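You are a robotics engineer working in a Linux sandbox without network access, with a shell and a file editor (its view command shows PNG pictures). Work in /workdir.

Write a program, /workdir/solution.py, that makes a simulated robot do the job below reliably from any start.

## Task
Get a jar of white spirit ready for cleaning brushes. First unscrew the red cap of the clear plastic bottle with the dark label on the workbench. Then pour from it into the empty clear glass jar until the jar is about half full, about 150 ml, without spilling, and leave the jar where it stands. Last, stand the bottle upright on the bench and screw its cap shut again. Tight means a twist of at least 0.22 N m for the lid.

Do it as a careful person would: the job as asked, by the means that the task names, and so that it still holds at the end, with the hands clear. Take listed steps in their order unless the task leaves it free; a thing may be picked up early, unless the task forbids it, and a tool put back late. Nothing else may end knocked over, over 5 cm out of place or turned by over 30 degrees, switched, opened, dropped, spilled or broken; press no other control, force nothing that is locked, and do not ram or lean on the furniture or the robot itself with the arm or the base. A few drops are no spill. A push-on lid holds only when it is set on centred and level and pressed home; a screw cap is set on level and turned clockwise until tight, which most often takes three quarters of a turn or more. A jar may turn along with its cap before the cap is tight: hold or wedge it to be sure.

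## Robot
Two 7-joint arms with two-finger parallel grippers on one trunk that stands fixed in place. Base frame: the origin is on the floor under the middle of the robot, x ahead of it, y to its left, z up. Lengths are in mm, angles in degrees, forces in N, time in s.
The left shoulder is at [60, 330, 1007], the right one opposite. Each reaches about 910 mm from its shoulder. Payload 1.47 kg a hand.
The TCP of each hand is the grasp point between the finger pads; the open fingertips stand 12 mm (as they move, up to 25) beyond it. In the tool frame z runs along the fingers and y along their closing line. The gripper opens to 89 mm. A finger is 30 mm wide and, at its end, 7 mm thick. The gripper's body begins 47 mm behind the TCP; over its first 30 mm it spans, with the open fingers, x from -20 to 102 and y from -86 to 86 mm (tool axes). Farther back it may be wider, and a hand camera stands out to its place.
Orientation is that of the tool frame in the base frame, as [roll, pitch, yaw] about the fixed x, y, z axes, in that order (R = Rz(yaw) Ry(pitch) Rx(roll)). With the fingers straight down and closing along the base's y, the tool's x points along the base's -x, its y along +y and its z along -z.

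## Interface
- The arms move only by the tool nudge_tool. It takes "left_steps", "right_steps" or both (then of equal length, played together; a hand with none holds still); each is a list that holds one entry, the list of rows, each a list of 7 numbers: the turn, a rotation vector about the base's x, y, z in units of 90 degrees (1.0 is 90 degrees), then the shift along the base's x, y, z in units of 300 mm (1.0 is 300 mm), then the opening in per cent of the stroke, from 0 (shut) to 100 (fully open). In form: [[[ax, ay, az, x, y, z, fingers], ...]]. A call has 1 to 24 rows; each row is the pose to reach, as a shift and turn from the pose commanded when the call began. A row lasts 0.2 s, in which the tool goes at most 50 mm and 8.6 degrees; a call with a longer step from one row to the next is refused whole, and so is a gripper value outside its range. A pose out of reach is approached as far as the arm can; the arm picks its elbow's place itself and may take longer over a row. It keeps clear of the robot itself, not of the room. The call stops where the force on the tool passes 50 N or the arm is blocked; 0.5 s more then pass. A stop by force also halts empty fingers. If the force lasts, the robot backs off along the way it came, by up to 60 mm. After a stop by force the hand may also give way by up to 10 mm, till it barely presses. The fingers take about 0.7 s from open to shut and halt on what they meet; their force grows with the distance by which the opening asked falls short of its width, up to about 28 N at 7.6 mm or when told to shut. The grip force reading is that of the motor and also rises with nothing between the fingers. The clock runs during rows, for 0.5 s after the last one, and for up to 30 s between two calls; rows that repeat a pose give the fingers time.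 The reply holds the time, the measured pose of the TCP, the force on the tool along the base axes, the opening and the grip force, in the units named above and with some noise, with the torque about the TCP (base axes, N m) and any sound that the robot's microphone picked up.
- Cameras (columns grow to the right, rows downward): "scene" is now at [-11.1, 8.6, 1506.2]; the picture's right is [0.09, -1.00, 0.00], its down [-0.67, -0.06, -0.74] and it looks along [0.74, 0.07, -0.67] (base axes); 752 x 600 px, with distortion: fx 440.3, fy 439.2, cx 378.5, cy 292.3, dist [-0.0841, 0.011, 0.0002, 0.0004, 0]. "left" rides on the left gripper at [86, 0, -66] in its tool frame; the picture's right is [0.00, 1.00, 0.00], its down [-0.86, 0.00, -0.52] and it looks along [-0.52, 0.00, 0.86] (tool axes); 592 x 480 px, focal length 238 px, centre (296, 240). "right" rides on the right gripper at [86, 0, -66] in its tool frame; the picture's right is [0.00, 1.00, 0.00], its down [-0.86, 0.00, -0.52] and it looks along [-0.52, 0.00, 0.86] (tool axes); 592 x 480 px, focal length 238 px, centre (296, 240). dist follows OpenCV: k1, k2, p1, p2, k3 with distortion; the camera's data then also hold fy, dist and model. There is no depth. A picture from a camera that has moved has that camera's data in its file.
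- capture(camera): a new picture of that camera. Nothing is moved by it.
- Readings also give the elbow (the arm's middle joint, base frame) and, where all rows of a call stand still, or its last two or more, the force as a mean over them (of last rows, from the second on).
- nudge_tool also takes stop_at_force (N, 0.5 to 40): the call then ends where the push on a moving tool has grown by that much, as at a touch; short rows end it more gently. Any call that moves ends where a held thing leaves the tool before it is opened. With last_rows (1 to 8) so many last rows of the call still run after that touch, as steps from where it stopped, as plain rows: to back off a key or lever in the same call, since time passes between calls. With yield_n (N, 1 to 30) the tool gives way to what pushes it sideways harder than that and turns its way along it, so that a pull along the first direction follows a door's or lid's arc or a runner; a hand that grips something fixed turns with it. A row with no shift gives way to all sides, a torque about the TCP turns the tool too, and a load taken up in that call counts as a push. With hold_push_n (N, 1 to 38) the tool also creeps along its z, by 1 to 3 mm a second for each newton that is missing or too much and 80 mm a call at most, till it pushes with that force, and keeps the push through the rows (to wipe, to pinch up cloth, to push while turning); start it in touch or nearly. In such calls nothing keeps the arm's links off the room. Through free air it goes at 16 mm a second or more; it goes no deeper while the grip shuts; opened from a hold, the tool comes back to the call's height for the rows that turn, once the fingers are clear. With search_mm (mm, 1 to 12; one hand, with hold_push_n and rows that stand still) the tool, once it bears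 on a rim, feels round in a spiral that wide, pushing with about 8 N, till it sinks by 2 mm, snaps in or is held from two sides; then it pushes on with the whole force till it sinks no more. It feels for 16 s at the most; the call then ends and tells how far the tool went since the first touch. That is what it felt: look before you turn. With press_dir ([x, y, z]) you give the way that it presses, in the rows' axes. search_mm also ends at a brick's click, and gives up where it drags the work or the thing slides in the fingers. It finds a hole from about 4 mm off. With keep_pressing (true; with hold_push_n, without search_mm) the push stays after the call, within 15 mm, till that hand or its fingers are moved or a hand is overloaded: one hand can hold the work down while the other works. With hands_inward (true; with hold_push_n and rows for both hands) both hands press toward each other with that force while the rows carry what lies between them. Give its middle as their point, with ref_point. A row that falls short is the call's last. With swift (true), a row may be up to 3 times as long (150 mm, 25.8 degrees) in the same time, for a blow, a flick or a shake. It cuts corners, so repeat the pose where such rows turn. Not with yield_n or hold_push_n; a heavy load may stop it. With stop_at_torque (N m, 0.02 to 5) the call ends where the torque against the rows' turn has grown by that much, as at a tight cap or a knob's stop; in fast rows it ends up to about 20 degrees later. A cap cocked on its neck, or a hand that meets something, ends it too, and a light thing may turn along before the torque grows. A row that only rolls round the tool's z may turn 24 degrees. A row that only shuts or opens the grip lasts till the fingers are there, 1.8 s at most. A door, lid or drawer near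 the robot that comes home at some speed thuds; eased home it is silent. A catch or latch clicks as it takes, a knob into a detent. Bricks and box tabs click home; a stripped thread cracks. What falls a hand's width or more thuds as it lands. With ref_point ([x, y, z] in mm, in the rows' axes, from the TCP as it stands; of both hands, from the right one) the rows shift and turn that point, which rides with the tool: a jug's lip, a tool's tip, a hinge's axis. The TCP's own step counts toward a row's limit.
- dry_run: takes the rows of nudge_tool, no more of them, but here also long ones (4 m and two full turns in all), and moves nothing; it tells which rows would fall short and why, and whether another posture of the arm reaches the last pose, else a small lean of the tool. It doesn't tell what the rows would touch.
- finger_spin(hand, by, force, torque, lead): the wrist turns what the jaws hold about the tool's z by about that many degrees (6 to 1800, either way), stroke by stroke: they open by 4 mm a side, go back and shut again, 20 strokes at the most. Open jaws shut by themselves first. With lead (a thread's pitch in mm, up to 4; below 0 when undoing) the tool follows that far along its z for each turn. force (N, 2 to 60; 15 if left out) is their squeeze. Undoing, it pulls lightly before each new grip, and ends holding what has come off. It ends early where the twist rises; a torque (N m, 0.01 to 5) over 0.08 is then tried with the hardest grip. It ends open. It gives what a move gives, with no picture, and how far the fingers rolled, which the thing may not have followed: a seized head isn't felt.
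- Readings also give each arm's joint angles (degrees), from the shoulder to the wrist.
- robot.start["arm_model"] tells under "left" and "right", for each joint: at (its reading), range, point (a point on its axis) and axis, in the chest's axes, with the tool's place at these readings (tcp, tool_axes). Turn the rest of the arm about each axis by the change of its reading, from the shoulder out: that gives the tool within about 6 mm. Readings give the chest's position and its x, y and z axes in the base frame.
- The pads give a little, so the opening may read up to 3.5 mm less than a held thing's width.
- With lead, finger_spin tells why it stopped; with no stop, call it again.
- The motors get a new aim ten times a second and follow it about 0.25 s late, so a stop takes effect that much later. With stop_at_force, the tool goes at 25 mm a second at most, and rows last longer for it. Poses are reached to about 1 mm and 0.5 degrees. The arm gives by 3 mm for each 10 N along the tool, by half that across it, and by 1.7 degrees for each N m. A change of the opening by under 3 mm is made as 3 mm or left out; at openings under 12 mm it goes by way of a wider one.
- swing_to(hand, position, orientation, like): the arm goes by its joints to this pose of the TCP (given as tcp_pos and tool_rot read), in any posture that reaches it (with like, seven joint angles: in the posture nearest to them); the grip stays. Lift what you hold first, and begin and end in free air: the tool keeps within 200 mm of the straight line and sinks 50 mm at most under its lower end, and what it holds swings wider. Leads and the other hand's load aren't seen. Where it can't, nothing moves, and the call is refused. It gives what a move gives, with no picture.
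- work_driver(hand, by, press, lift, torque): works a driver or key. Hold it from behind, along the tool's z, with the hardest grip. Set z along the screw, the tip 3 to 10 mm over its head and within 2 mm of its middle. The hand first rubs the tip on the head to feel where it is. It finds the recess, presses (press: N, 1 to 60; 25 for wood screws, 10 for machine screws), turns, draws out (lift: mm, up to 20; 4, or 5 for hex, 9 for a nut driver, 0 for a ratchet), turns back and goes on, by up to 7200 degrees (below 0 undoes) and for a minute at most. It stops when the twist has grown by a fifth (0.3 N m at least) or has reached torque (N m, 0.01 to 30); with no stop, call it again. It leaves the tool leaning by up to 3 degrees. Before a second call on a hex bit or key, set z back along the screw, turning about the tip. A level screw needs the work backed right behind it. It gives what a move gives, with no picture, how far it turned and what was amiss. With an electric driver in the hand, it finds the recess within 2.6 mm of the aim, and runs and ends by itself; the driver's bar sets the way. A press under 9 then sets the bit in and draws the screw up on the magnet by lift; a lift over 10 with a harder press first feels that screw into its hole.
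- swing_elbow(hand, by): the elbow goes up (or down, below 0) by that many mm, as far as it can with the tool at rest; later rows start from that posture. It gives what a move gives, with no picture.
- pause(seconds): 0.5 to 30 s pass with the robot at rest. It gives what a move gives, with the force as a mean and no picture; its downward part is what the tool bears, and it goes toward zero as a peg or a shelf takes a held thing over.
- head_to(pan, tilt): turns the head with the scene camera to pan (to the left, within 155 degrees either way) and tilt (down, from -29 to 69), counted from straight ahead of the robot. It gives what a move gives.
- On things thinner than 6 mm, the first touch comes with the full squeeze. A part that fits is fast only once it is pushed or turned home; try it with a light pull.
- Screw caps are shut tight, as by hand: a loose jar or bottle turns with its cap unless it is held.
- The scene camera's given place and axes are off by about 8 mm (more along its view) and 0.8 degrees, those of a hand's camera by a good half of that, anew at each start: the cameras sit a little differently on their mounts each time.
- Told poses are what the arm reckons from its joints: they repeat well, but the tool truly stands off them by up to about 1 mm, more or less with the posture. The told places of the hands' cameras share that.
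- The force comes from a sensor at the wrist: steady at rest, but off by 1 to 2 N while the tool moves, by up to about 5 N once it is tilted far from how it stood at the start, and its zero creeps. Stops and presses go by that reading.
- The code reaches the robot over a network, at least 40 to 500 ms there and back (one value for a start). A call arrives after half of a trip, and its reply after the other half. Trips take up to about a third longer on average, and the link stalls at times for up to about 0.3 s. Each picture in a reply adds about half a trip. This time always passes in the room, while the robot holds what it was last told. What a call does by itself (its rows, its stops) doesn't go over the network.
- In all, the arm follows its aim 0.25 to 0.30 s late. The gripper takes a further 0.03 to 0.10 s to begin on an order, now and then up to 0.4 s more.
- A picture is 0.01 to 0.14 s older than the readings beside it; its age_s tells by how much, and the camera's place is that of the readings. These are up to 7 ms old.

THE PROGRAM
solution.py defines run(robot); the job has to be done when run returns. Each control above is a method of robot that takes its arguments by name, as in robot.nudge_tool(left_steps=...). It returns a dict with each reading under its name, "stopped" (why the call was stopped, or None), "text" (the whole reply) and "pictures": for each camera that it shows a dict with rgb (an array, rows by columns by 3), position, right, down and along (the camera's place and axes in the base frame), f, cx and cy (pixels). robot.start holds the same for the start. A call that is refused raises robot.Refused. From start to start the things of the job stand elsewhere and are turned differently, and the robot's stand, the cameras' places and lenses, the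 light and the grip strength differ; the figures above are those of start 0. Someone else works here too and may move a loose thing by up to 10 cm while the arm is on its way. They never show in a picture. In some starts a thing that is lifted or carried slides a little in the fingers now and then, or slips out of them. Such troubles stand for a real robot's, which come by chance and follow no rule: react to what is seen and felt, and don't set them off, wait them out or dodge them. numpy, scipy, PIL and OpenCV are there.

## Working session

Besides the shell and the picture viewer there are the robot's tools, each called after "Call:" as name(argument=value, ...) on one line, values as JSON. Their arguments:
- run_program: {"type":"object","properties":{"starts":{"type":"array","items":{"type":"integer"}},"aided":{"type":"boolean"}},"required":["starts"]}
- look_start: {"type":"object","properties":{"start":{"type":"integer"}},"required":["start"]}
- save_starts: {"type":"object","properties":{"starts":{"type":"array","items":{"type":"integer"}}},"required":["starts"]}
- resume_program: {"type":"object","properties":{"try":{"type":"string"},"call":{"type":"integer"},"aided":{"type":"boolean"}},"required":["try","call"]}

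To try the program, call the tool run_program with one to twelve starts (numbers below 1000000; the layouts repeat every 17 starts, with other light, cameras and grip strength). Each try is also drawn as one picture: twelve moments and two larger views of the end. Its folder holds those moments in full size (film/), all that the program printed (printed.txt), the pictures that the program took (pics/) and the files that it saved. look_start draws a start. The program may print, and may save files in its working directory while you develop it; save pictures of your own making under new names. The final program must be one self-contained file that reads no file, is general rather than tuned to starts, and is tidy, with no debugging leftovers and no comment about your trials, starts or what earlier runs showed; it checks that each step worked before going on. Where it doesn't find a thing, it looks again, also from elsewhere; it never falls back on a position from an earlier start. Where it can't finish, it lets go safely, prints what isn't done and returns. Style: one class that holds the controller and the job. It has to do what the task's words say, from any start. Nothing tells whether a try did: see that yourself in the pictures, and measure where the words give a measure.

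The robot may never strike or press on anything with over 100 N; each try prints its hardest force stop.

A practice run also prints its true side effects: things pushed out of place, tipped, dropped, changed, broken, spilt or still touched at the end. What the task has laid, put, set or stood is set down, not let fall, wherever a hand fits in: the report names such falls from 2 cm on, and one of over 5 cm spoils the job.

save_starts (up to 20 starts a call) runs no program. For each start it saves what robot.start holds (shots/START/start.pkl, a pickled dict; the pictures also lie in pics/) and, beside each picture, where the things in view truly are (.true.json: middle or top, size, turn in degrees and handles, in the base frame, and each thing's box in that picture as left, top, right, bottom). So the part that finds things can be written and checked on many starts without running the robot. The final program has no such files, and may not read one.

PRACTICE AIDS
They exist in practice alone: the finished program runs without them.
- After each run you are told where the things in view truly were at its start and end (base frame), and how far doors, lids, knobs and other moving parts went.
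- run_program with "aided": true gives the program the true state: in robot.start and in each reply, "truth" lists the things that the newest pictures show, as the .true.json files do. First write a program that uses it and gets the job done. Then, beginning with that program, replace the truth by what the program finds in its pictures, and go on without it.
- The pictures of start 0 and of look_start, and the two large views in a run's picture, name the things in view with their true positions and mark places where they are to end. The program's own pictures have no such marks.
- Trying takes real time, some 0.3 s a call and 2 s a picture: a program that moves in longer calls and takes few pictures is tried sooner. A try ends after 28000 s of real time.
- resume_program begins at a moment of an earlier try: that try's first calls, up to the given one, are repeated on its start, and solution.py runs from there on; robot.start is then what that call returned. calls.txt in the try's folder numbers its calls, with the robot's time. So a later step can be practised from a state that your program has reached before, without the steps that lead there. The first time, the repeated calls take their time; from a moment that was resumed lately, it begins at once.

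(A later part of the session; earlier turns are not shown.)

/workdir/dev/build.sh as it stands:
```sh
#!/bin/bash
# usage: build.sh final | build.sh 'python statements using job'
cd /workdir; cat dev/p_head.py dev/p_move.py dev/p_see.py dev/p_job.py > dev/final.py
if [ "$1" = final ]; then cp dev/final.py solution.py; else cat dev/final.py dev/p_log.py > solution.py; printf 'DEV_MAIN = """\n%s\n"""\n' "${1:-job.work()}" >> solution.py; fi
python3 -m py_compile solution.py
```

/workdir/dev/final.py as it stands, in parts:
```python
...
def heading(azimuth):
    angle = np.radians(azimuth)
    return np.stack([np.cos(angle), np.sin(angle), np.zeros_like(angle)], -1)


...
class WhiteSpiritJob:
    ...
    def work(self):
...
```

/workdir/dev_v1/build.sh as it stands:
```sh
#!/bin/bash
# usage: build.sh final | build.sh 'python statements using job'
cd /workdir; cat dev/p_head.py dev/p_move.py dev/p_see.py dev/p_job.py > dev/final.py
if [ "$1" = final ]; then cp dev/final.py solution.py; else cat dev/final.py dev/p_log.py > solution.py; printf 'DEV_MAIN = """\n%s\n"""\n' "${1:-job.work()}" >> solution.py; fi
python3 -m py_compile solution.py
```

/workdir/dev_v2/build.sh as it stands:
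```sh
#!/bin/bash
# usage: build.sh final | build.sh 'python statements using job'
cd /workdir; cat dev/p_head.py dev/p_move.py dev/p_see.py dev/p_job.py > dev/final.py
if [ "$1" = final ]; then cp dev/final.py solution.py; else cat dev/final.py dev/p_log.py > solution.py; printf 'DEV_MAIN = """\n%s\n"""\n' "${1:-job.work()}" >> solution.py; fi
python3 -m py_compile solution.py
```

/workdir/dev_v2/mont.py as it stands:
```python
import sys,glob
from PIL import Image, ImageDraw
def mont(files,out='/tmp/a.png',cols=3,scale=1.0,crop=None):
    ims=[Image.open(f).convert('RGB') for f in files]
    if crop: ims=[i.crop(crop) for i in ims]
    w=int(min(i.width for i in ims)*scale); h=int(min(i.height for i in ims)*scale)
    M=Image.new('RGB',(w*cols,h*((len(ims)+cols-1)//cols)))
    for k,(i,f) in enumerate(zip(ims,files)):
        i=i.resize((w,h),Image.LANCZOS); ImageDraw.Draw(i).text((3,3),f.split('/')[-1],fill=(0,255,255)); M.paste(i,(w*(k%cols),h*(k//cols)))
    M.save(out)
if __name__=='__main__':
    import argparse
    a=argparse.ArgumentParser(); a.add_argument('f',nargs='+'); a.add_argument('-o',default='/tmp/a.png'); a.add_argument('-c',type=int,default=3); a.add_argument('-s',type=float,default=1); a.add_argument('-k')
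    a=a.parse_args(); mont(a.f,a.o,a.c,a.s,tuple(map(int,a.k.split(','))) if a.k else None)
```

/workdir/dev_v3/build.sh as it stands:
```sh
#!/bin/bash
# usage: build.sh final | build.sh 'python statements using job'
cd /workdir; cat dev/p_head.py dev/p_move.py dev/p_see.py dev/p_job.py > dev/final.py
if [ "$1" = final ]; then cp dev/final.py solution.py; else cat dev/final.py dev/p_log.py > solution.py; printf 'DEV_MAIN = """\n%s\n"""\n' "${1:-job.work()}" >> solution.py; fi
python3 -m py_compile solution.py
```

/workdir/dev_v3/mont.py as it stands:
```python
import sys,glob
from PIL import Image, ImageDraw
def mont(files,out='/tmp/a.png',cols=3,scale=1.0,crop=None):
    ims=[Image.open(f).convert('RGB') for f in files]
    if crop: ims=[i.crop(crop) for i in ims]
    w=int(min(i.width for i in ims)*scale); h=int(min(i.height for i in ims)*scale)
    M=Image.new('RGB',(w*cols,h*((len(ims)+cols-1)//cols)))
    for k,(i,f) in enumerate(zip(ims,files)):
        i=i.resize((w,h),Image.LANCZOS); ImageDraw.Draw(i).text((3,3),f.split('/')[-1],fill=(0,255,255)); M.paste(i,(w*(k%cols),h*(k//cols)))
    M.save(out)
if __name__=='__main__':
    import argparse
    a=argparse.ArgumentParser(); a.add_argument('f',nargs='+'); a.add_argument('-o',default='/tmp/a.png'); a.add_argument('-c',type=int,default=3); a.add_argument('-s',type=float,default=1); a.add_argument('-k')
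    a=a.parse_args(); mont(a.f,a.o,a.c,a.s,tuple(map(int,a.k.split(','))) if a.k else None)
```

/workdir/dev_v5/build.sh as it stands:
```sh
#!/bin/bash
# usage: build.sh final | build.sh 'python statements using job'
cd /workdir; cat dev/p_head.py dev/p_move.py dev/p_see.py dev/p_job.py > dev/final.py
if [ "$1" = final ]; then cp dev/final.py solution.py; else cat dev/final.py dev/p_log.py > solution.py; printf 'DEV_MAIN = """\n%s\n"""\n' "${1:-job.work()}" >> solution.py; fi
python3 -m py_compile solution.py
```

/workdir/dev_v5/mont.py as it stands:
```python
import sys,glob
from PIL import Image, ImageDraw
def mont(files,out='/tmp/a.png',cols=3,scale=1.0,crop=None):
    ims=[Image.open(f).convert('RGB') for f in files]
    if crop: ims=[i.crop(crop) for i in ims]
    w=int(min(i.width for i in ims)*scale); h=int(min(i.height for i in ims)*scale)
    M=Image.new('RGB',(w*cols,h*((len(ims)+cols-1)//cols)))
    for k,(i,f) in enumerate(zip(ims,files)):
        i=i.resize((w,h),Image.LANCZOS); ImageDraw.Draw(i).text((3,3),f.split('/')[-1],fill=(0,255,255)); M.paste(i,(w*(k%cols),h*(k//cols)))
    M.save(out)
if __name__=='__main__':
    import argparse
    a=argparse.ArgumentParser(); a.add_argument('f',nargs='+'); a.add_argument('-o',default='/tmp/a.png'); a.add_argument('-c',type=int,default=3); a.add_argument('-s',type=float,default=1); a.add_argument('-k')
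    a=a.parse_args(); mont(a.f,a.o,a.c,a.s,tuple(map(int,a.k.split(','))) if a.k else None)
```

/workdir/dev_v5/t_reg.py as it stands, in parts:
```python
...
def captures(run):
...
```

```bash
cd /workdir && sed -n '1,/#32 /p' runs/024_start204/printed.txt | cut -c1-190; grep -E "fill|lower_cap" runs/024_start204/printed.txt;  sed -n '/ fill /,/lower_cap/p' runs/024_start204/printed.txt | cut -c1-190
```

```text
real start 18:20:36
#1 [2s] t=96.7 capture scene TRUE bottle=[552, -151, 1033]/2 sh jar=[646, 0, 834]/0 lid=[650, -229, 1069]/0
    aim_scene_camera False
#2 [2s] t=96.7 capture scene TRUE bottle=[552, -151, 1033]/2 sh jar=[646, 0, 834]/0 lid=[650, -229, 1069]/0
#3 [2s] t=96.7 capture right TRUE bottle=[552, -151, 1033]/2 sh jar=[646, 0, 834]/0 lid=[650, -229, 1069]/0
#4 [2s] t=96.7 capture left TRUE bottle=[552, -151, 1033]/2 sh jar=[646, 0, 834]/0 lid=[650, -229, 1069]/0
    find_mouth (True, array([96.5, -1.6, 20.3]))
#5 [3s] t=96.7 capture scene TRUE bottle=[552, -151, 1033]/2 sh jar=[646, 0, 834]/0 lid=[650, -229, 1069]/0
    track_jar (array([647. ,   9. , 782.4]), array([643. ,  -1. , 782.3]))
#6 [3s] t=99.3 nudge_tool left p=[516.3, -121.9, 1080.1] F=[0.4, -0.4, -3.5] w=71.5/34.1 q=[109, 65, -88, 129, -7, -55, 69]
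#7 [2s] t=99.3 capture left TRUE bottle=[536, -137, 1055]/2 sh jar=[646, 0, 834]/0 lid=[650, -229, 1069]/0
    find_mouth (True, array([96.8, -2.1, 19.7]))
#8 [8s] t=102.5 nudge_tool left p=[549.3, -146.6, 971.8] F=[0.3, -0.1, -3.2] w=69.6/34.1 q=[100, 80, -76, 119, 10, -57, 69]
#9 [1s] t=102.5 capture left TRUE bottle=[571, -164, 946]/0 sh jar=[646, 0, 834]/0 lid=[650, -229, 1069]/0
    find_mouth (True, array([95.9, -2.1, 24.6]))
#10 [7s] t=105.1 nudge_tool left p=[632.9, -210.4, 945.6] F=[0.2, 0.0, -3.4] w=69.6/34.1 q=[84, 88, -75, 89, 13, -45, 69]
#11 [8s] t=107.7 nudge_tool left p=[633.2, -210.3, 927.4] F=[0.7, -0.2, -1.6] w=69.6/34.1 q=[83, 91, -75, 88, 17, -45, 68] STOP: stopped in row 10 (left hand): the force on the tool changed 
#12 [3s] t=109.0 nudge_tool left p=[633.2, -210.3, 927.4] F=[0.36, -0.22, -0.38] w=88.8/34.1 q=[83, 91, -75, 88, 17, -45, 68]
#13 [2s] t=110.1 nudge_tool left p=[633.2, -210.3, 927.4] F=[0.24, -0.22, 0.01] w=88.8/34.1 q=[83, 91, -75, 88, 17, -45, 68]
#14 [3s] t=111.5 nudge_tool left p=[589.2, -176.7, 927.5] F=[0.4, -0.1, 0.2] w=88.8/34.1 q=[92, 88, -72, 104, 16, -52, 67]
#15 [2s] t=111.5 capture left TRUE bottle=[655, -228, 901]/0 sh jar=[646, 0, 834]/0 lid=[650, -229, 1070]/0
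    find_neck (True, array([ 653.5, -225.2,  780.2]))
#16 [3s] t=113.0 nudge_tool left p=[613.9, -195.5, 910.2] F=[0.1, -0.1, -0.5] w=88.8/34.1 q=[87, 92, -73, 94, 19, -48, 68]
#17 [1s] t=113.0 capture left TRUE bottle=[655, -228, 901]/0 sh jar=[646, 0, 834]/0 lid=[650, -229, 1070]/0
    find_neck (True, array([ 653. , -225.1,  780.2]))
#18 [4s] t=114.9 nudge_tool left p=[657.0, -228.3, 910.0] F=[0.2, 0.0, 0.0] w=88.8/34.1 q=[77, 95, -75, 76, 21, -40, 65]
#19 [3s] t=116.2 nudge_tool left p=[656.7, -228.5, 910.0] F=[-0.09, 0.06, 0.22] w=75.1/34.1 q=[77, 95, -75, 76, 21, -40, 65]
#20 [2s] t=116.2 capture left TRUE bottle=[655, -228, 902]/0 sh jar=[646, 0, 834]/0 lid=[650, -229, 1070]/0
    find_neck (True, array([ 654.9, -225.6,  780.2]))
#21 [4s] t=117.7 nudge_tool left p=[656.9, -228.3, 924.2] F=[0.3, -0.3, -3.5] w=75.1/34.1 q=[77, 92, -74, 77, 18, -40, 65]
#22 [10s] t=120.8 nudge_tool left p=[540.2, -137.4, 1057.8] F=[0.2, -0.4, -3.4] w=75.1/34.1 q=[104, 68, -84, 123, -3, -55, 69]
#23 [2s] t=121.9 pause left p=[540.1, -137.7, 1057.9] F=[0.38, -0.22, -3.29] w=75.1/34.1 q=[104, 68, -84, 123, -3, -55, 69]
    lift_bottle (345, 86.9)
#24 [1s] t=121.9 capture left TRUE bottle=[539, -137, 1049]/0 sh jar=[646, 0, 834]/0 lid=[650, -229, 1069]/0
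    find_mouth (True, array([113. ,  -1.8,  -3.6]))
#25 [1s] t=121.9 dry_run left every row is in reach
    plan_pour (np.float64(-17.974220485023736), 22)
#26 [7s] t=124.9 nudge_tool left p=[690.1, 134.6, 1056.6] F=[0.1, -0.8, -3.7] w=74.9/34.1 q=[52, 68, -79, 106, -18, -89, 74]
#27 [3s] t=124.9 capture scene TRUE bottle=[688, 138, 1043]/1 sh jar=[646, 0, 834]/0 lid=[650, -229, 1069]/0
    track_jar (array([647. ,   7. , 782.4]), array([643. ,  -1. , 782.3]))
#28 [2s] t=124.9 capture left TRUE bottle=[688, 137, 1043]/1 sh jar=[646, 0, 834]/0 lid=[650, -229, 1069]/0
    find_mouth (True, array([108.1,  -1.9,  -4.7]))
#29 [7s] t=128.1 nudge_tool left p=[685.2, 117.4, 963.5] F=[-0.3, 0.1, -3.4] w=74.9/34.1 q=[59, 85, -89, 110, -18, -85, 51]
#30 [2s] t=128.1 capture scene TRUE bottle=[685, 128, 953]/40 sh jar=[646, 0, 834]/0 lid=[650, -229, 1069]/0
    track_jar (array([647. ,   7. , 782.4]), array([643. ,  -1. , 782.3]))
#31 [2s] t=128.1 capture left TRUE bottle=[685, 128, 953]/40 sh jar=[646, 0, 834]/0 lid=[650, -229, 1069]/0
    find_mouth (True, array([106. ,  -1.1,  -4.5]))
#32 [37s] t=132.7 nudge_tool left p=[682.3, 107.7, 910.6] F=[0.4, 0.4, -3.4] w=74.9/33.6 q=[71, 97, -96, 116, -24, -70, 24]
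    fill (148.9, np.float64(91.32607409741809))
    lower_cap True
    fill (148.9, np.float64(91.32607409741809))
True
#62 [13s] t=155.2 nudge_tool left p=[691.5, 135.1, 1066.4] F=[0.1, -0.1, -2.1] w=74.9/33.6 q=[50, 62, -74, 105, -23, -87, 69]
#63 [2s] t=155.2 capture scene TRUE bottle=[689, 137, 1052]/1 sh jar=[646, 0, 834]/0 lid=[650, -229, 1069]/0
    track_jar (array([646. ,   7. , 782.4]), array([643. ,  -1. , 782.3]))
#64 [8s] t=158.0 nudge_tool left p=[540.0, -136.3, 1072.2] F=[0.3, -0.2, -2.1] w=74.9/33.6 q=[103, 60, -80, 123, -3, -54, 61]
#65 [2s] t=158.0 capture left TRUE bottle=[538, -134, 1058]/1 sh jar=[646, 0, 834]/0 lid=[650, -229, 1070]/0
    find_mouth (True, array([106.8,  -1.5,  -5.3]))
#66 [6s] t=160.2 nudge_tool left p=[573.0, -160.4, 962.0] F=[0.3, -0.3, -2.1] w=74.9/33.6 q=[93, 77, -69, 111, 12, -56, 60]
#67 [2s] t=160.2 capture left TRUE bottle=[571, -159, 947]/1 sh jar=[646, 0, 834]/0 lid=[650, -229, 1069]/0
    find_mouth (True, array([106.6,  -1. ,  -5.9]))
#68 [7s] t=162.7 nudge_tool left p=[658.1, -227.4, 934.1] F=[0.5, 0.4, -1.9] w=74.9/33.6 q=[76, 87, -69, 77, 17, -41, 58]
#69 [7s] t=165.3 nudge_tool left p=[658.8, -227.5, 916.3] F=[0.3, 0.1, 1.0] w=74.9/33.6 q=[76, 90, -68, 75, 20, -41, 57] STOP: stopped in row 10 (left hand): the force on the tool changed by
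#70 [5s] t=166.8 nudge_tool left p=[658.8, -227.6, 916.2] F=[0.35, 0.28, 0.44] w=88.8/33.6 q=[76, 90, -68, 75, 20, -41, 57]
#71 [2s] t=167.8 nudge_tool left p=[658.8, -227.6, 916.3] F=[0.27, 0.3, 0.36] w=88.8/33.6 q=[76, 90, -68, 75, 20, -41, 57]
#72 [3s] t=169.1 nudge_tool left p=[615.5, -194.1, 916.7] F=[0.3, 0.0, 0.4] w=88.8/33.6 q=[84, 85, -66, 94, 18, -50, 57]
#73 [2s] t=169.1 capture left TRUE bottle=[659, -227, 901]/0 sh jar=[646, 0, 834]/0 lid=[650, -229, 1070]/0
    find_neck (True, array([ 657.5, -224. ,  780. ]))
#74 [3s] t=170.5 nudge_tool left p=[617.6, -194.1, 910.4] F=[0.6, 0.1, 0.1] w=88.8/33.6 q=[84, 86, -65, 93, 20, -50, 57]
#75 [2s] t=170.5 capture left TRUE bottle=[659, -227, 901]/0 sh jar=[646, 0, 834]/0 lid=[650, -229, 1070]/0
    find_neck (True, array([ 657.5, -225.3,  780. ]))
#76 [4s] t=172.5 nudge_tool left p=[661.8, -228.0, 909.3] F=[-0.2, 0.2, 0.2] w=88.8/33.6 q=[74, 90, -67, 73, 22, -41, 54]
#77 [4s] t=173.9 nudge_tool left p=[661.4, -228.3, 909.8] F=[0.04, -0.22, 0.25] w=74.9/33.6 q=[74, 90, -67, 73, 22, -41, 54]
#78 [2s] t=173.9 capture left TRUE bottle=[659, -227, 902]/0 sh jar=[646, 0, 834]/0 lid=[650, -229, 1070]/0
    find_neck (True, array([ 659.4, -225. ,  780.1]))
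#79 [4s] t=175.3 nudge_tool right p=[650.2, -228.8, 1081.5] F=[-0.3, 0.2, 0.1] w=74.9/33.6 q=[-25, 43, 69, 58, -41, 101, -161]
#80 [1s] t=175.3 capture right TRUE bottle=[659, -227, 902]/0 sh jar=[646, 0, 834]/0 lid=[650, -229, 1070]/0
    cap_offset [ 2.1 -0.4  2.7]
#81 [4s] t=177.0 nudge_tool right p=[658.9, -225.7, 1052.0] F=[-0.3, 0.2, 0.2] w=74.9/33.6 q=[-26, 44, 68, 62, -41, 97, -160]
#82 [5s] t=178.8 nudge_tool right p=[658.5, -225.1, 1046.0] F=[-0.4, 0.3, 0.8] w=74.9/33.6 q=[-26, 44, 68, 63, -41, 96, -160] STOP: stopped in row 6 (right hand): the force on the tool chang
#83 [29s] t=187.6 nudge_tool right p=[661.6, -226.0, 1030.5] F=[-1.12, -0.13, 6.92] w=74.9/33.6 q=[-26, 45, 67, 64, -41, 94, -160] STOP: stopped in row 3 (right hand): it sank and bears agai
#84 [4s] t=188.9 nudge_tool right p=[661.6, -225.9, 1030.5] F=[-0.43, 0.14, 0.35] w=74.9/53.3 q=[-26, 45, 67, 64, -41, 94, -160]
    lower_cap True
```

```bash
cd /workdir && for d in runs/011_start* runs/012_start* runs/022_start*; do echo "$d $(grep -o "since the first touch': .*" $d/printed.txt | sed "s/since the first touch'://" | tr '\n' ' ') | $(grep -E "STOP: it has come off" $d/printed.txt | sed 's/.*F=/F=/; s/ w=.*//' | head -1)"; done
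```

```text
runs/011_start16  | F=[0.0, 0.0, -0.4]
runs/011_start18  [-0.3, 0.2, -15.3]}  | F=[0.1, -0.3, -0.3]
runs/011_start19  | 
runs/011_start20  | F=[-0.1, 0.3, 0.2]
runs/011_start23  [-0.5, -2.3, -15.5]}  | F=[0.1, 0.2, 0.0]
runs/011_start25  | F=[-0.1, -0.1, -0.2]
runs/011_start26  | F=[0.8, 0.2, -0.2]
runs/011_start27  [-4.3, 0.5, -15.3]}  | F=[0.0, 0.0, -0.1]
runs/011_start29  [1.4, -2.1, -15.3]}  | F=[0.0, 0.0, -0.5]
runs/011_start30  | F=[0.0, 0.2, -0.2]
runs/011_start31  | F=[0.1, 0.6, -0.4]
runs/011_start5  [0.1, -3.1, -15.4]}  | F=[0.3, 0.4, 0.1]
runs/012_start17  | F=[0.0, 0.0, -0.3]
runs/012_start21  [-0.7, 0.1, -0.1]}  | F=[0.1, 0.5, -0.2]
runs/012_start22  [-0.4, -0.7, 0.1]}  | F=[0.4, 0.1, -0.3]
runs/012_start24  [-0.3, -1.8, -15.4]}  | F=[0.1, 0.0, -0.3]
runs/012_start28  | F=[0.3, 0.0, 0.1]
runs/012_start32  | F=[-0.4, -0.2, -0.3]
runs/012_start33  [0.4, 0.1, -15.2]}  | F=[0.1, 0.4, -0.1]
runs/012_start35  | F=[0.0, 0.5, -0.1]
runs/012_start36  | F=[0.5, 0.1, -0.1]
runs/012_start37  [-1.2, -0.2, -15.4]}  | F=[0.3, -0.1, -0.1]
runs/012_start40  | F=[0.1, 0.0, -0.2]
runs/012_start42  | F=[0.2, -0.4, -0.2]
runs/022_start200  | F=[0.2, 0.0, -0.2]
runs/022_start201  [-0.5, -0.2, 0.0]}  | F=[-0.2, 0.2, -0.5]
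runs/022_start202  | F=[-0.6, 0.1, -0.1]
runs/022_start203  | F=[0.2, 0.2, -0.1]
runs/022_start204  [2.3, 0.6, -15.2]}  | F=[-0.3, 0.2, -0.2]
runs/022_start205  [-0.9, -0.6, 0.4]}  [-5.8, 5.9, -1.5]}  [3.0, 1.4, -15.5]}  | F=[0.1, 0.0, 0.1]
runs/022_start206  [-0.5, -2.8, -15.4]}  | F=[0.0, 0.3, -0.4]
runs/022_start207  [-1.6, 2.5, -15.6]}  | F=[-0.3, 0.4, -0.4]
runs/022_start208  | F=[-0.2, -0.3, 0.3]
runs/022_start209  [0.3, -0.5, -15.3]}  | F=[0.1, -0.3, 0.3]
runs/022_start210  [-0.3, -0.6, -0.1]}  | F=[-0.1, 0.3, 0.0]
runs/022_start211  [-0.6, -0.4, -0.1]}  | F=[0.0, -0.2, -0.3]
```

```bash
cd /workdir && python3 - <<'EOF'
import sys; sys.path.insert(0,'dev')
from t_reg import *
from mont import mont
fs=[]
for run in ('runs/022_start205','runs/022_start204','runs/022_start207'):
    c=[f for f,cam,T,nxt in captures(run) if 'cap_offset' in nxt]
    fs+=c[:2]
mont(fs,cols=2,scale=1.0,crop=(100,60,500,380))
EOF
```

```text
(no output)
```

View /tmp/a.png

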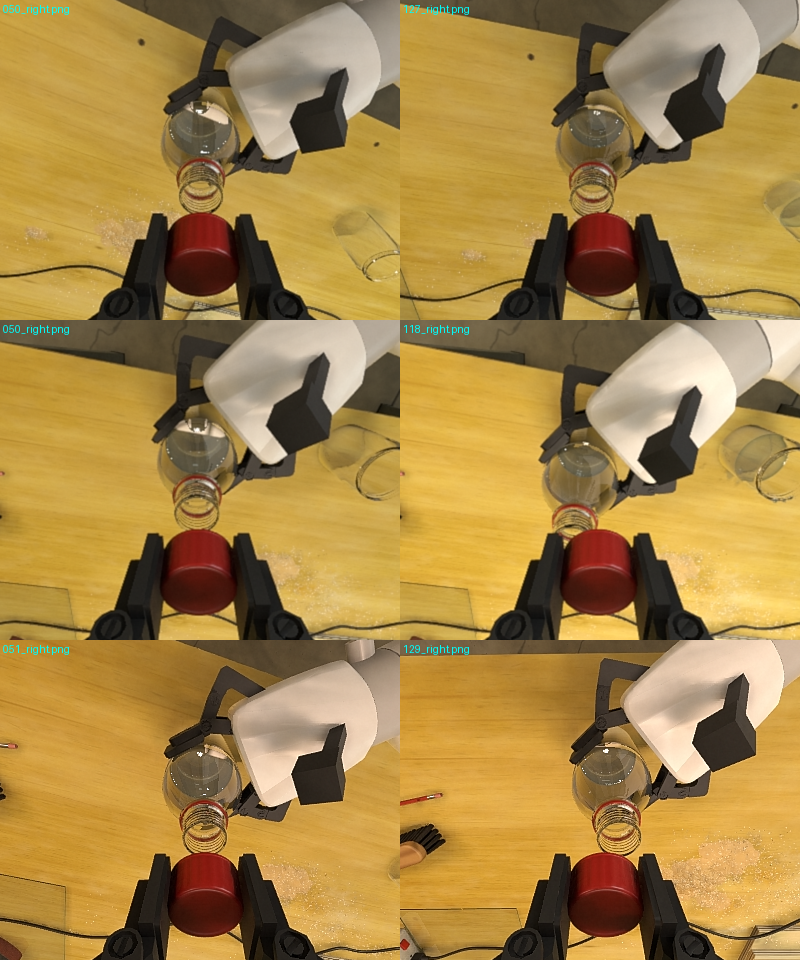

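```bash
cd /workdir && cat > dev/fake.txt <<'EOF'
rng = np.random.default_rng(int(abs(sum(job.state["left_joint angles"]) + sum(job.state["right_tcp_pos"])) * 1000))
def off(what):
    v = rng.uniform(70, 100) * heading(rng.uniform(0, 360)); print("FAKE", what, v); return v
def look(old=job.look_around):
    old(); job.bottle = job.bottle + off("bottle"); job.jar = job.jar + off("jar")
def lift(old=job.lift_bottle):
    old(); job.jar = job.jar + off("jar")
job.look_around, job.lift_bottle = look, lift
job.work()
EOF
dev/build.sh "$(cat dev/fake.txt)"
```

```text
(no output)
```

Call:
run_program(starts=[212,213,214,215,216,217,218,219,220,221,225,227], aided=true)

```text
start 212: the program ran to its end; ended at 113 s after 59 calls; force stops 0; side effects: white spirit tipped; spilled 114 ml or g; white spirit/cap is still touched; something was spilt; picture: runs/025_start212/film.png
truly, at the start (base frame, mm): white spirit bottle middle [593.0, -193.0, 901.0], turned -172.0 degrees; brush jar middle [765.0, 191.0, 834.0], turned -58.0 degrees; lid middle [593.0, -193.0, 1015.0], turned -172.0 degrees
truly, at the end (base frame, mm): white spirit bottle middle [633.0, -279.0, 38.0], turned -144.0 degrees; brush jar middle [765.0, 191.0, 834.0], turned -58.0 degrees; lid middle [589.0, -224.0, 1071.0], turned -138.0 degrees
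nt 7 at its end (1 is at the shoulder); short by 9.0 mm and 7.0 degrees)'}
Trying again: clearing the right hand, as the right hand's move ended early: out of reach.
#56 [4s] t=106.3 nudge_tool right p=[589.4, -223.8, 1079.9] F=[0.0, 0.0, -0.2] w=19.1/33.9 q=[-27, 81, 134, 76, -92, 135, -175] {'right hand out of reach, approached as far as the arm can': 'row 2 (row 2: joint 7 at its end (1 is at the shoulder); short by 10.0 mm and 7.0 degrees)'}
Not done: clearing the right hand, as the right hand's move ended early: out of reach.
#57 [4s] t=108.0 nudge_tool left p=[507.6, -102.9, 1010.6] F=[0.22, -0.14, -1.41] w=88.9/33.9 q=[101, 70, -78, 131, 0, -72, 66] {'heard': 'thud'}
#58 [5s] t=109.3 nudge_tool left p=[453.5, -50.2, 1010.5] F=[0.6, -0.3, -1.0] w=88.9/33.9 q=[109, 67, -80, 147, 0, -80, 65]
#59 [19s] t=113.0 nudge_tool left p=[680.0, 400.6, 1190.7] F=[-0.3, -1.4, -0.5] w=88.9/33.9 q=[54, 42, -94, 121, -33, -62, 67]
The job is not done. The jar holds about 0 ml.
real end 18:44:13

start 213: the program ran to its end; ended at 170 s after 114 calls; force stops 0; side effects: none; picture: runs/025_start213/film.png
truly, at the start (base frame, mm): white spirit bottle middle [643.0, -203.0, 901.0], turned -43.0 degrees; brush jar middle [596.0, 41.0, 834.0], turned 51.0 degrees; lid middle [643.0, -203.0, 1015.0], turned -43.0 degrees
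truly, at the end (base frame, mm): white spirit bottle middle [637.0, -192.0, 901.0], turned -45.0 degrees; brush jar middle [596.0, 41.0, 834.0], turned 51.0 degrees; lid middle [637.0, -192.0, 1016.0], turned 50.0 degrees
4.3 q=[-5, 29, 30, 63, -14, 92, 7]
#108 [2s] t=158.3 capture right TRUE bottle=[636, -191, 902]/0 sh jar=[596, 41, 834]/0 lid=[636, -191, 1016]/0
    cap_height 1.262903924340094
#109 [2s] t=159.4 nudge_tool right p=[636.3, -188.1, 1079.7] F=[0.26, -0.25, -0.25] w=72.8/54.3 q=[-5, 29, 30, 63, -14, 92, 7]
#110 [2s] t=160.6 nudge_tool right p=[636.4, -188.5, 1079.7] F=[0.5, -0.4, -0.3] w=72.8/54.3 q=[-4, 28, 28, 63, -13, 92, 19]
#111 [6s] t=162.9 nudge_tool right p=[519.5, -280.1, 1190.3] F=[0.2, -0.3, -0.4] w=72.8/88.7 q=[-16, -30, 13, 124, 27, 50, -33]
#112 [2s] t=164.2 nudge_tool left p=[636.8, -191.7, 910.9] F=[0.22, 0.03, -0.9] w=88.7/88.7 q=[76, 76, -46, 86, 31, -47, 27]
#113 [3s] t=165.4 nudge_tool left p=[572.0, -152.4, 910.9] F=[-0.3, -0.1, -0.9] w=88.7/88.7 q=[84, 67, -44, 107, 30, -58, 28]
#114 [6s] t=169.8 nudge_tool left p=[680.5, 401.2, 1189.6] F=[-0.1, 0.3, -1.7] w=88.7/88.7 q=[49, 15, -71, 125, -27, -49, 34]
The job is done. The jar holds about 149 ml.
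real end 18:56:56

start 214: the program ran to its end; ended at 233 s after 133 calls; force stops 0; side effects: none; picture: runs/025_start214/film.png
truly, at the start (base frame, mm): white spirit bottle middle [755.0, -96.0, 901.0], turned 79.0 degrees; brush jar middle [624.0, 236.0, 834.0], turned -103.0 degrees
truly, at the end (base frame, mm): white spirit bottle middle [640.0, -172.0, 901.0], turned 68.0 degrees; brush jar middle [624.0, 236.0, 834.0], turned -103.0 degrees; lid middle [640.0, -172.0, 1016.0], turned 161.0 degrees
 w=73.9/54.0 q=[0, 30, 26, 60, -13, 92, 6]
#127 [1s] t=220.3 capture right TRUE bottle=[639, -171, 902]/1 sh jar=[624, 236, 834]/0 lid=[639, -171, 1016]/1
    cap_height 1.000354421289444
#128 [2s] t=221.9 nudge_tool right p=[638.5, -168.1, 1080.9] F=[-0.08, 0.07, 0.15] w=73.9/54.0 q=[0, 30, 26, 60, -13, 92, 6]
#129 [2s] t=223.1 nudge_tool right p=[638.4, -167.4, 1080.9] F=[-0.1, 0.0, 0.1] w=73.9/54.0 q=[1, 30, 24, 60, -12, 92, 19]
#130 [4s] t=225.6 nudge_tool right p=[519.8, -279.7, 1189.5] F=[-0.8, -1.8, -1.0] w=73.9/88.7 q=[-10, -30, 9, 124, 23, 49, -30]
#131 [2s] t=227.0 nudge_tool left p=[638.9, -171.8, 911.9] F=[-0.05, 0.71, -0.06] w=88.3/88.7 q=[57, 66, -26, 89, 4, -60, 22]
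#132 [2s] t=228.3 nudge_tool left p=[582.0, -122.9, 912.6] F=[0.0, 0.6, 0.1] w=88.3/88.7 q=[61, 57, -26, 109, 4, -72, 20]
#133 [7s] t=232.9 nudge_tool left p=[679.1, 399.9, 1190.5] F=[0.1, 0.5, 0.4] w=88.3/88.7 q=[38, 10, -56, 126, -25, -47, 26]
The job is done. The jar holds about 157 ml.
real end 19:00:07

start 215: the program ran to its end; ended at 223 s after 144 calls; force stops 0; side effects: none; picture: runs/025_start215/film.png
truly, at the start (base frame, mm): white spirit bottle middle [614.0, -298.0, 901.0], turned -13.0 degrees; brush jar middle [709.0, 26.0, 834.0], turned 87.0 degrees; lid middle [614.0, -298.0, 1015.0], turned -13.0 degrees
truly, at the end (base frame, mm): white spirit bottle middle [601.0, -253.0, 901.0], turned -7.0 degrees; brush jar middle [709.0, 26.0, 834.0], turned 87.0 degrees; lid middle [601.0, -253.0, 1016.0], turned 58.0 degrees
=[-116, -36, 97, 80, 36, 94, -23]
#138 [1s] t=208.2 capture right TRUE bottle=[601, -252, 902]/0 sh jar=[709, 26, 834]/0 lid=[601, -252, 1016]/0
    cap_height 1.5755174856462872
#139 [2s] t=209.7 nudge_tool right p=[596.7, -253.8, 1079.8] F=[0.85, -0.38, 0.65] w=74.0/54.4 q=[-116, -36, 97, 80, 36, 94, -23]
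#140 [3s] t=211.2 nudge_tool right p=[596.5, -254.0, 1080.3] F=[0.7, -0.7, 0.5] w=74.0/54.4 q=[-116, -42, 90, 79, 43, 98, 16]
#141 [5s] t=214.2 nudge_tool right p=[520.4, -280.3, 1190.2] F=[0.4, -1.0, 0.8] w=74.0/88.4 q=[-60, -43, 39, 120, 56, 68, -52]
#142 [2s] t=215.6 nudge_tool left p=[600.6, -254.3, 909.3] F=[0.39, 0.11, -0.46] w=88.4/88.4 q=[79, 87, -66, 80, 14, -51, 59]
#143 [3s] t=216.9 nudge_tool left p=[548.7, -199.1, 908.9] F=[0.2, 0.0, -0.2] w=88.4/88.4 q=[89, 83, -64, 103, 13, -63, 60]
#144 [7s] t=222.7 nudge_tool left p=[680.3, 399.6, 1189.3] F=[0.5, 0.8, 0.0] w=88.4/88.4 q=[55, 39, -92, 122, -33, -60, 64]
The job is done. The jar holds about 154 ml.
real end 18:58:35

start 216: the program ran to its end; ended at 180 s after 125 calls; force stops 0; side effects: none; picture: runs/025_start216/film.png
truly, at the start (base frame, mm): white spirit bottle middle [587.0, -164.0, 901.0], turned -155.0 degrees; brush jar middle [641.0, 259.0, 834.0], turned -128.0 degrees; lid middle [587.0, -164.0, 1015.0], turned -155.0 degrees
truly, at the end (base frame, mm): white spirit bottle middle [592.0, -173.0, 901.0], turned -149.0 degrees; brush jar middle [641.0, 259.0, 834.0], turned -128.0 degrees; lid middle [592.0, -173.0, 1016.0], turned -56.0 degrees
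53.9 q=[-14, 19, 38, 78, -12, 87, 7]
#119 [1s] t=168.8 capture right TRUE bottle=[592, -172, 902]/0 sh jar=[641, 259, 834]/0 lid=[593, -172, 1016]/0
    cap_height 0.9985371832570991
#120 [1s] t=169.9 nudge_tool right p=[591.7, -175.5, 1081.1] F=[-0.05, 0.19, -0.08] w=73.3/53.9 q=[-13, 19, 38, 78, -12, 87, 7]
#121 [2s] t=170.9 nudge_tool right p=[591.7, -175.4, 1081.1] F=[0.0, 0.3, -0.2] w=73.3/53.9 q=[-12, 19, 36, 78, -11, 87, 20]
#122 [4s] t=173.1 nudge_tool right p=[519.7, -280.8, 1190.4] F=[1.5, 2.0, 0.8] w=73.3/88.9 q=[-19, -31, 15, 124, 30, 51, -35]
#123 [1s] t=174.3 nudge_tool left p=[594.7, -175.6, 911.0] F=[0.29, -0.19, 0.27] w=88.4/88.9 q=[60, 62, -24, 97, 6, -65, 19]
#124 [2s] t=175.5 nudge_tool left p=[539.8, -124.6, 910.8] F=[0.4, -0.6, 0.5] w=88.4/88.9 q=[63, 54, -24, 116, 5, -76, 18]
#125 [6s] t=179.9 nudge_tool left p=[679.0, 400.6, 1189.5] F=[-0.1, -1.1, 0.5] w=88.4/88.9 q=[38, 10, -56, 127, -24, -48, 27]
The job is done. The jar holds about 151 ml.
real end 18:57:57

start 217: the program ran to its end; ended at 196 s after 133 calls; force stops 0; side effects: none; picture: runs/025_start217/film.png
truly, at the start (base frame, mm): white spirit bottle middle [689.0, -144.0, 901.0], turned 162.0 degrees; brush jar middle [746.0, 174.0, 834.0], turned 162.0 degrees; lid middle [689.0, -144.0, 1015.0], turned 162.0 degrees
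truly, at the end (base frame, mm): white spirit bottle middle [625.0, -154.0, 901.0], turned 154.0 degrees; brush jar middle [746.0, 174.0, 834.0], turned 162.0 degrees; lid middle [625.0, -154.0, 1016.0], turned -96.0 degrees
2.8/54.0 q=[-2, 27, 30, 66, -13, 90, 7]
#127 [1s] t=184.6 capture right TRUE bottle=[626, -154, 902]/0 sh jar=[746, 174, 834]/0 lid=[626, -154, 1016]/0
    cap_height 1.7279203473518692
#128 [2s] t=185.8 nudge_tool right p=[623.2, -154.8, 1079.9] F=[0.39, -0.18, 0.48] w=72.8/54.0 q=[-2, 27, 30, 66, -13, 90, 7]
#129 [2s] t=186.8 nudge_tool right p=[623.2, -154.7, 1079.8] F=[0.5, -0.1, 0.2] w=72.8/54.0 q=[-1, 27, 28, 66, -12, 90, 19]
#130 [4s] t=189.2 nudge_tool right p=[519.7, -279.8, 1189.8] F=[0.6, -0.1, 0.3] w=72.8/88.8 q=[-12, -30, 10, 124, 24, 49, -31]
#131 [2s] t=190.5 nudge_tool left p=[627.3, -155.6, 909.6] F=[1.32, 0.01, 0.79] w=88.8/88.8 q=[79, 84, -64, 96, 13, -59, 59]
#132 [2s] t=191.7 nudge_tool left p=[569.6, -107.4, 909.6] F=[1.1, -0.2, 1.1] w=88.8/88.8 q=[87, 80, -63, 115, 14, -69, 60]
#133 [7s] t=196.2 nudge_tool left p=[679.6, 399.8, 1190.0] F=[1.7, 0.3, 1.0] w=88.8/88.8 q=[54, 40, -92, 121, -33, -62, 64]
The job is done. The jar holds about 155 ml.
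real end 18:57:15

start 218: the program ran to its end; ended at 220 s after 128 calls; force stops 0; side effects: none; picture: runs/025_start218/film.png
truly, at the start (base frame, mm): white spirit bottle middle [596.0, -332.0, 901.0], turned -94.0 degrees; brush jar middle [726.0, 216.0, 834.0], turned 141.0 degrees
truly, at the end (base frame, mm): white spirit bottle middle [572.0, -299.0, 901.0], turned -91.0 degrees; brush jar middle [726.0, 216.0, 834.0], turned 141.0 degrees; lid middle [572.0, -299.0, 1016.0], turned 25.0 degrees
.3 q=[-41, 10, 50, 90, -8, 84, 6]
#122 [1s] t=206.8 capture right TRUE bottle=[572, -299, 902]/0 sh jar=[726, 216, 834]/0 lid=[572, -299, 1016]/0
    cap_height 1.3348595725778978
#123 [2s] t=208.4 nudge_tool right p=[572.2, -298.9, 1081.0] F=[-0.02, 0.13, -0.24] w=73.9/54.3 q=[-41, 10, 50, 90, -8, 84, 6]
#124 [2s] t=209.6 nudge_tool right p=[572.6, -298.3, 1080.9] F=[-0.1, 0.1, -0.3] w=73.9/54.3 q=[-40, 10, 48, 90, -7, 84, 20]
#125 [4s] t=212.2 nudge_tool right p=[520.0, -280.7, 1190.4] F=[-0.1, 0.1, -0.2] w=73.9/88.4 q=[-33, -33, 25, 123, 38, 55, -40]
#126 [2s] t=213.6 nudge_tool left p=[574.1, -301.2, 910.0] F=[-0.57, 0.11, -0.56] w=88.9/88.4 q=[79, 88, -63, 73, 14, -48, 56]
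#127 [2s] t=215.0 nudge_tool left p=[526.5, -242.9, 909.6] F=[-0.1, 0.8, -1.1] w=88.9/88.4 q=[89, 82, -62, 98, 13, -61, 56]
#128 [7s] t=220.2 nudge_tool left p=[679.5, 400.6, 1190.4] F=[0.7, 0.0, -0.5] w=88.9/88.4 q=[55, 35, -90, 122, -33, -58, 59]
The job is done. The jar holds about 151 ml.
real end 18:58:14

start 219: the program ran to its end; ended at 191 s after 127 calls; force stops 0; side effects: none; picture: runs/025_start219/film.png
truly, at the start (base frame, mm): white spirit bottle middle [680.0, -238.0, 901.0], turned 158.0 degrees; brush jar middle [552.0, -50.0, 834.0], turned -59.0 degrees; lid middle [680.0, -238.0, 1015.0], turned 158.0 degrees
truly, at the end (base frame, mm): white spirit bottle middle [568.0, -272.0, 901.0], turned 157.0 degrees; brush jar middle [552.0, -50.0, 834.0], turned -59.0 degrees; lid middle [568.0, -272.0, 1016.0], turned -88.0 degrees
54.1 q=[-38, 11, 50, 89, -8, 84, 6]
#121 [2s] t=179.4 capture right TRUE bottle=[568, -272, 902]/0 sh jar=[552, -50, 834]/0 lid=[568, -271, 1016]/0
    cap_height 1.1276540635072934
#122 [2s] t=180.6 nudge_tool right p=[570.3, -268.9, 1081.2] F=[0.39, -0.13, 0.1] w=72.8/54.1 q=[-38, 11, 50, 89, -8, 84, 6]
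#123 [2s] t=181.6 nudge_tool right p=[570.2, -268.7, 1081.4] F=[0.3, -0.3, 0.1] w=72.8/54.1 q=[-36, 10, 49, 89, -8, 84, 20]
#124 [5s] t=183.9 nudge_tool right p=[519.6, -281.0, 1190.8] F=[0.5, -0.5, 0.1] w=72.8/88.9 q=[-32, -33, 24, 122, 37, 55, -40]
#125 [2s] t=185.2 nudge_tool left p=[570.7, -273.9, 911.2] F=[-0.07, -0.57, 0.25] w=88.9/88.9 q=[87, 83, -58, 83, 30, -42, 40]
#126 [2s] t=186.3 nudge_tool left p=[512.5, -226.7, 911.3] F=[-0.3, -0.5, 0.4] w=88.9/88.9 q=[97, 75, -55, 105, 29, -52, 40]
#127 [7s] t=191.1 nudge_tool left p=[679.5, 400.3, 1189.7] F=[-0.1, -0.8, 0.2] w=88.9/88.9 q=[52, 18, -76, 125, -29, -51, 38]
The job is done. The jar holds about 150 ml.
real end 18:57:13

start 220: the program crashed; ended at 5 s after 4 calls; force stops 0; side effects: none; picture: runs/025_start220/film.png
truly, at the start (base frame, mm): white spirit bottle middle [655.0, -219.0, 901.0], turned -85.0 degrees; brush jar middle [621.0, -13.0, 834.0], turned 105.0 degrees; lid middle [655.0, -219.0, 1015.0], turned -85.0 degrees
truly, at the end (base frame, mm): white spirit bottle middle [655.0, -219.0, 901.0], turned -85.0 degrees; brush jar middle [621.0, -13.0, 834.0], turned 105.0 degrees; lid middle [655.0, -219.0, 1015.0], turned -85.0 degrees
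real start 18:40:54
#1 [4s] t=2.6 nudge_tool left p=[386.3, 400.0, 1230.2] F=[0.0, -0.4, 0.1] w=88.9/88.9 q=[41, -26, -34, 91, -15, 110, -176]
#2 [1s] t=3.5 nudge_tool right p=[319.5, -279.8, 1229.6] F=[0.1, -0.1, 0.0] w=88.9/88.9 q=[68, -40, -27, 100, -19, 115, -142]
REFUSED swing_to it found no way there; nothing moved
Not done: finding the things, as it found no way there; nothing moved.
#3 [2s] t=4.6 nudge_tool right p=[319.6, -279.8, 1229.9] F=[-0.16, -0.09, 0.2] w=88.9/88.9 q=[68, -39, -27, 100, -19, 115, -142]
Traceback (most recent call last):
  File "solution.py", line 1139, in run
    exec(DEV_MAIN, dict(globals(), job=job, robot=robot))
    ~~~~^^^^^^^^^^^^^^^^^^^^^^^^^^^^^^^^^^^^^^^^^^^^^^^^^
  File "<string>", line 10, in <module>
  File "solution.py", line 1086, in work
    self.attempt(f"clearing the {hand} hand", lambda: self.withdraw(hand), tries=2)
    ~~~~~~~~~~~~^^^^^^^^^^^^^^^^^^^^^^^^^^^^^^^^^^^^^^^^^^^^^^^^^^^^^^^^^^^^^^^^^^^
  File "solution.py", line 1070, in attempt
    step()
    ~~~~^^
  File "solution.py", line 1086, in <lambda>
    self.attempt(f"clearing the {hand} hand", lambda: self.withdraw(hand), tries=2)
                                                      ~~~~~~~~~~~~~^^^^^^
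  File "solution.py", line 664, in withdraw
    if position[2] < self.bench + 275:
                     ~~~~~~~~~~~^~~~~
TypeError: unsupported operand type(s) for +: 'NoneType' and 'int'

start 221: the program ran to its end; ended at 200 s after 133 calls; force stops 0; side effects: none; picture: runs/025_start221/film.png
truly, at the start (base frame, mm): white spirit bottle middle [841.0, -271.0, 901.0], turned -157.0 degrees; brush jar middle [646.0, 0.0, 834.0], turned -163.0 degrees
truly, at the end (base frame, mm): white spirit bottle middle [649.0, -221.0, 901.0], turned -154.0 degrees; brush jar middle [646.0, 0.0, 834.0], turned -163.0 degrees; lid middle [649.0, -221.0, 1016.0], turned -59.0 degrees
.2/54.5 q=[-7, 29, 28, 62, -13, 92, 7]
#127 [2s] t=188.0 capture right TRUE bottle=[648, -220, 902]/1 sh jar=[646, 0, 834]/0 lid=[647, -219, 1016]/1
    cap_height 2.1960039734146903
#128 [2s] t=189.2 nudge_tool right p=[646.8, -214.9, 1079.8] F=[-0.46, 0.37, 0.67] w=75.2/54.5 q=[-7, 29, 28, 62, -13, 92, 7]
#129 [2s] t=190.2 nudge_tool right p=[647.0, -215.0, 1079.5] F=[-0.3, 0.0, -0.2] w=75.2/54.5 q=[-5, 29, 26, 62, -12, 92, 19]
#130 [5s] t=192.5 nudge_tool right p=[519.8, -280.1, 1189.6] F=[0.3, 0.6, 0.5] w=75.2/88.8 q=[-16, -30, 13, 124, 27, 50, -33]
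#131 [2s] t=193.9 nudge_tool left p=[649.2, -220.5, 910.1] F=[-0.28, 0.58, 0.12] w=88.4/88.8 q=[83, 94, -74, 81, 27, -34, 59]
#132 [2s] t=195.1 nudge_tool left p=[585.4, -181.3, 909.7] F=[-0.2, 0.4, -0.1] w=88.4/88.8 q=[95, 88, -69, 103, 26, -44, 59]
#133 [8s] t=199.9 nudge_tool left p=[679.6, 399.7, 1189.6] F=[-0.2, 0.1, 0.6] w=88.4/88.8 q=[55, 32, -88, 123, -33, -58, 56]
The job is done. The jar holds about 157 ml.
real end 18:56:59

start 225: the program ran to its end; ended at 185 s after 123 calls; force stops 0; side effects: none; picture: runs/025_start225/film.png
truly, at the start (base frame, mm): white spirit bottle middle [817.0, 28.0, 901.0], turned 48.0 degrees; brush jar middle [658.0, 14.0, 834.0], turned 51.0 degrees
truly, at the end (base frame, mm): white spirit bottle middle [635.0, -181.0, 901.0], turned 45.0 degrees; brush jar middle [658.0, 14.0, 834.0], turned 51.0 degrees; lid middle [635.0, -181.0, 1016.0], turned 135.0 degrees
/54.0 q=[-5, 28, 30, 64, -14, 91, 7]
#117 [1s] t=173.7 capture right TRUE bottle=[637, -180, 902]/1 sh jar=[658, 14, 834]/0 lid=[638, -181, 1016]/1
    cap_height -0.09210063820285086
#118 [2s] t=174.8 nudge_tool right p=[634.7, -184.2, 1080.0] F=[-0.16, -0.41, -0.22] w=72.8/54.0 q=[-5, 28, 30, 63, -14, 92, 7]
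#119 [2s] t=175.8 nudge_tool right p=[634.8, -184.2, 1080.2] F=[0.1, -0.4, -0.2] w=72.8/54.0 q=[-3, 28, 27, 63, -12, 92, 20]
#120 [5s] t=178.1 nudge_tool right p=[519.3, -279.8, 1190.1] F=[0.0, -0.4, 0.3] w=72.8/88.8 q=[-15, -30, 12, 124, 26, 50, -32]
#121 [2s] t=179.3 nudge_tool left p=[639.9, -182.6, 910.6] F=[1.39, 1.55, 1.42] w=88.3/88.8 q=[81, 82, -57, 88, 31, -44, 39]
#122 [2s] t=180.6 nudge_tool left p=[573.9, -145.7, 910.3] F=[1.2, 1.0, 1.6] w=88.3/88.8 q=[90, 74, -54, 109, 31, -54, 39]
#123 [7s] t=185.1 nudge_tool left p=[679.9, 399.9, 1190.1] F=[1.4, 0.9, 1.4] w=88.3/88.8 q=[52, 19, -76, 125, -29, -51, 39]
The job is done. The jar holds about 145 ml.
real end 18:56:07

start 227: the program ran to its end; ended at 213 s after 137 calls; force stops 0; side effects: none; picture: runs/025_start227/film.png
truly, at the start (base frame, mm): white spirit bottle middle [812.0, 2.0, 901.0], turned 80.0 degrees; brush jar middle [671.0, 130.0, 834.0], turned -131.0 degrees
truly, at the end (base frame, mm): white spirit bottle middle [633.0, -178.0, 901.0], turned 63.0 degrees; brush jar middle [671.0, 130.0, 834.0], turned -131.0 degrees; lid middle [633.0, -178.0, 1016.0], turned 167.0 degrees
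.4 q=[-4, 27, 28, 65, -13, 91, 7]
#131 [1s] t=201.6 capture right TRUE bottle=[633, -178, 902]/0 sh jar=[671, 130, 834]/0 lid=[632, -178, 1016]/0
    cap_height 0.8041355783851714
#132 [2s] t=202.8 nudge_tool right p=[631.0, -181.0, 1080.3] F=[-0.02, -0.35, -0.08] w=72.8/54.4 q=[-4, 27, 28, 65, -13, 91, 7]
#133 [2s] t=203.9 nudge_tool right p=[630.9, -181.1, 1080.0] F=[-0.2, -0.6, -0.2] w=72.8/54.4 q=[-3, 27, 26, 65, -12, 91, 19]
#134 [4s] t=206.2 nudge_tool right p=[519.9, -280.1, 1189.2] F=[-0.4, -0.4, 0.1] w=72.8/88.3 q=[-12, -30, 10, 124, 25, 49, -31]
#135 [2s] t=207.4 nudge_tool left p=[636.3, -180.1, 910.3] F=[0.16, 0.2, -0.39] w=88.8/88.3 q=[76, 83, -62, 89, 14, -56, 55]
#136 [1s] t=208.7 nudge_tool left p=[580.1, -131.4, 910.5] F=[0.3, 0.4, -0.5] w=88.8/88.3 q=[85, 79, -61, 110, 14, -67, 56]
#137 [6s] t=213.1 nudge_tool left p=[679.2, 400.4, 1190.1] F=[0.0, 0.3, -0.7] w=88.8/88.3 q=[55, 36, -90, 122, -32, -60, 60]
The job is done. The jar holds about 161 ml.
real end 18:59:44
```

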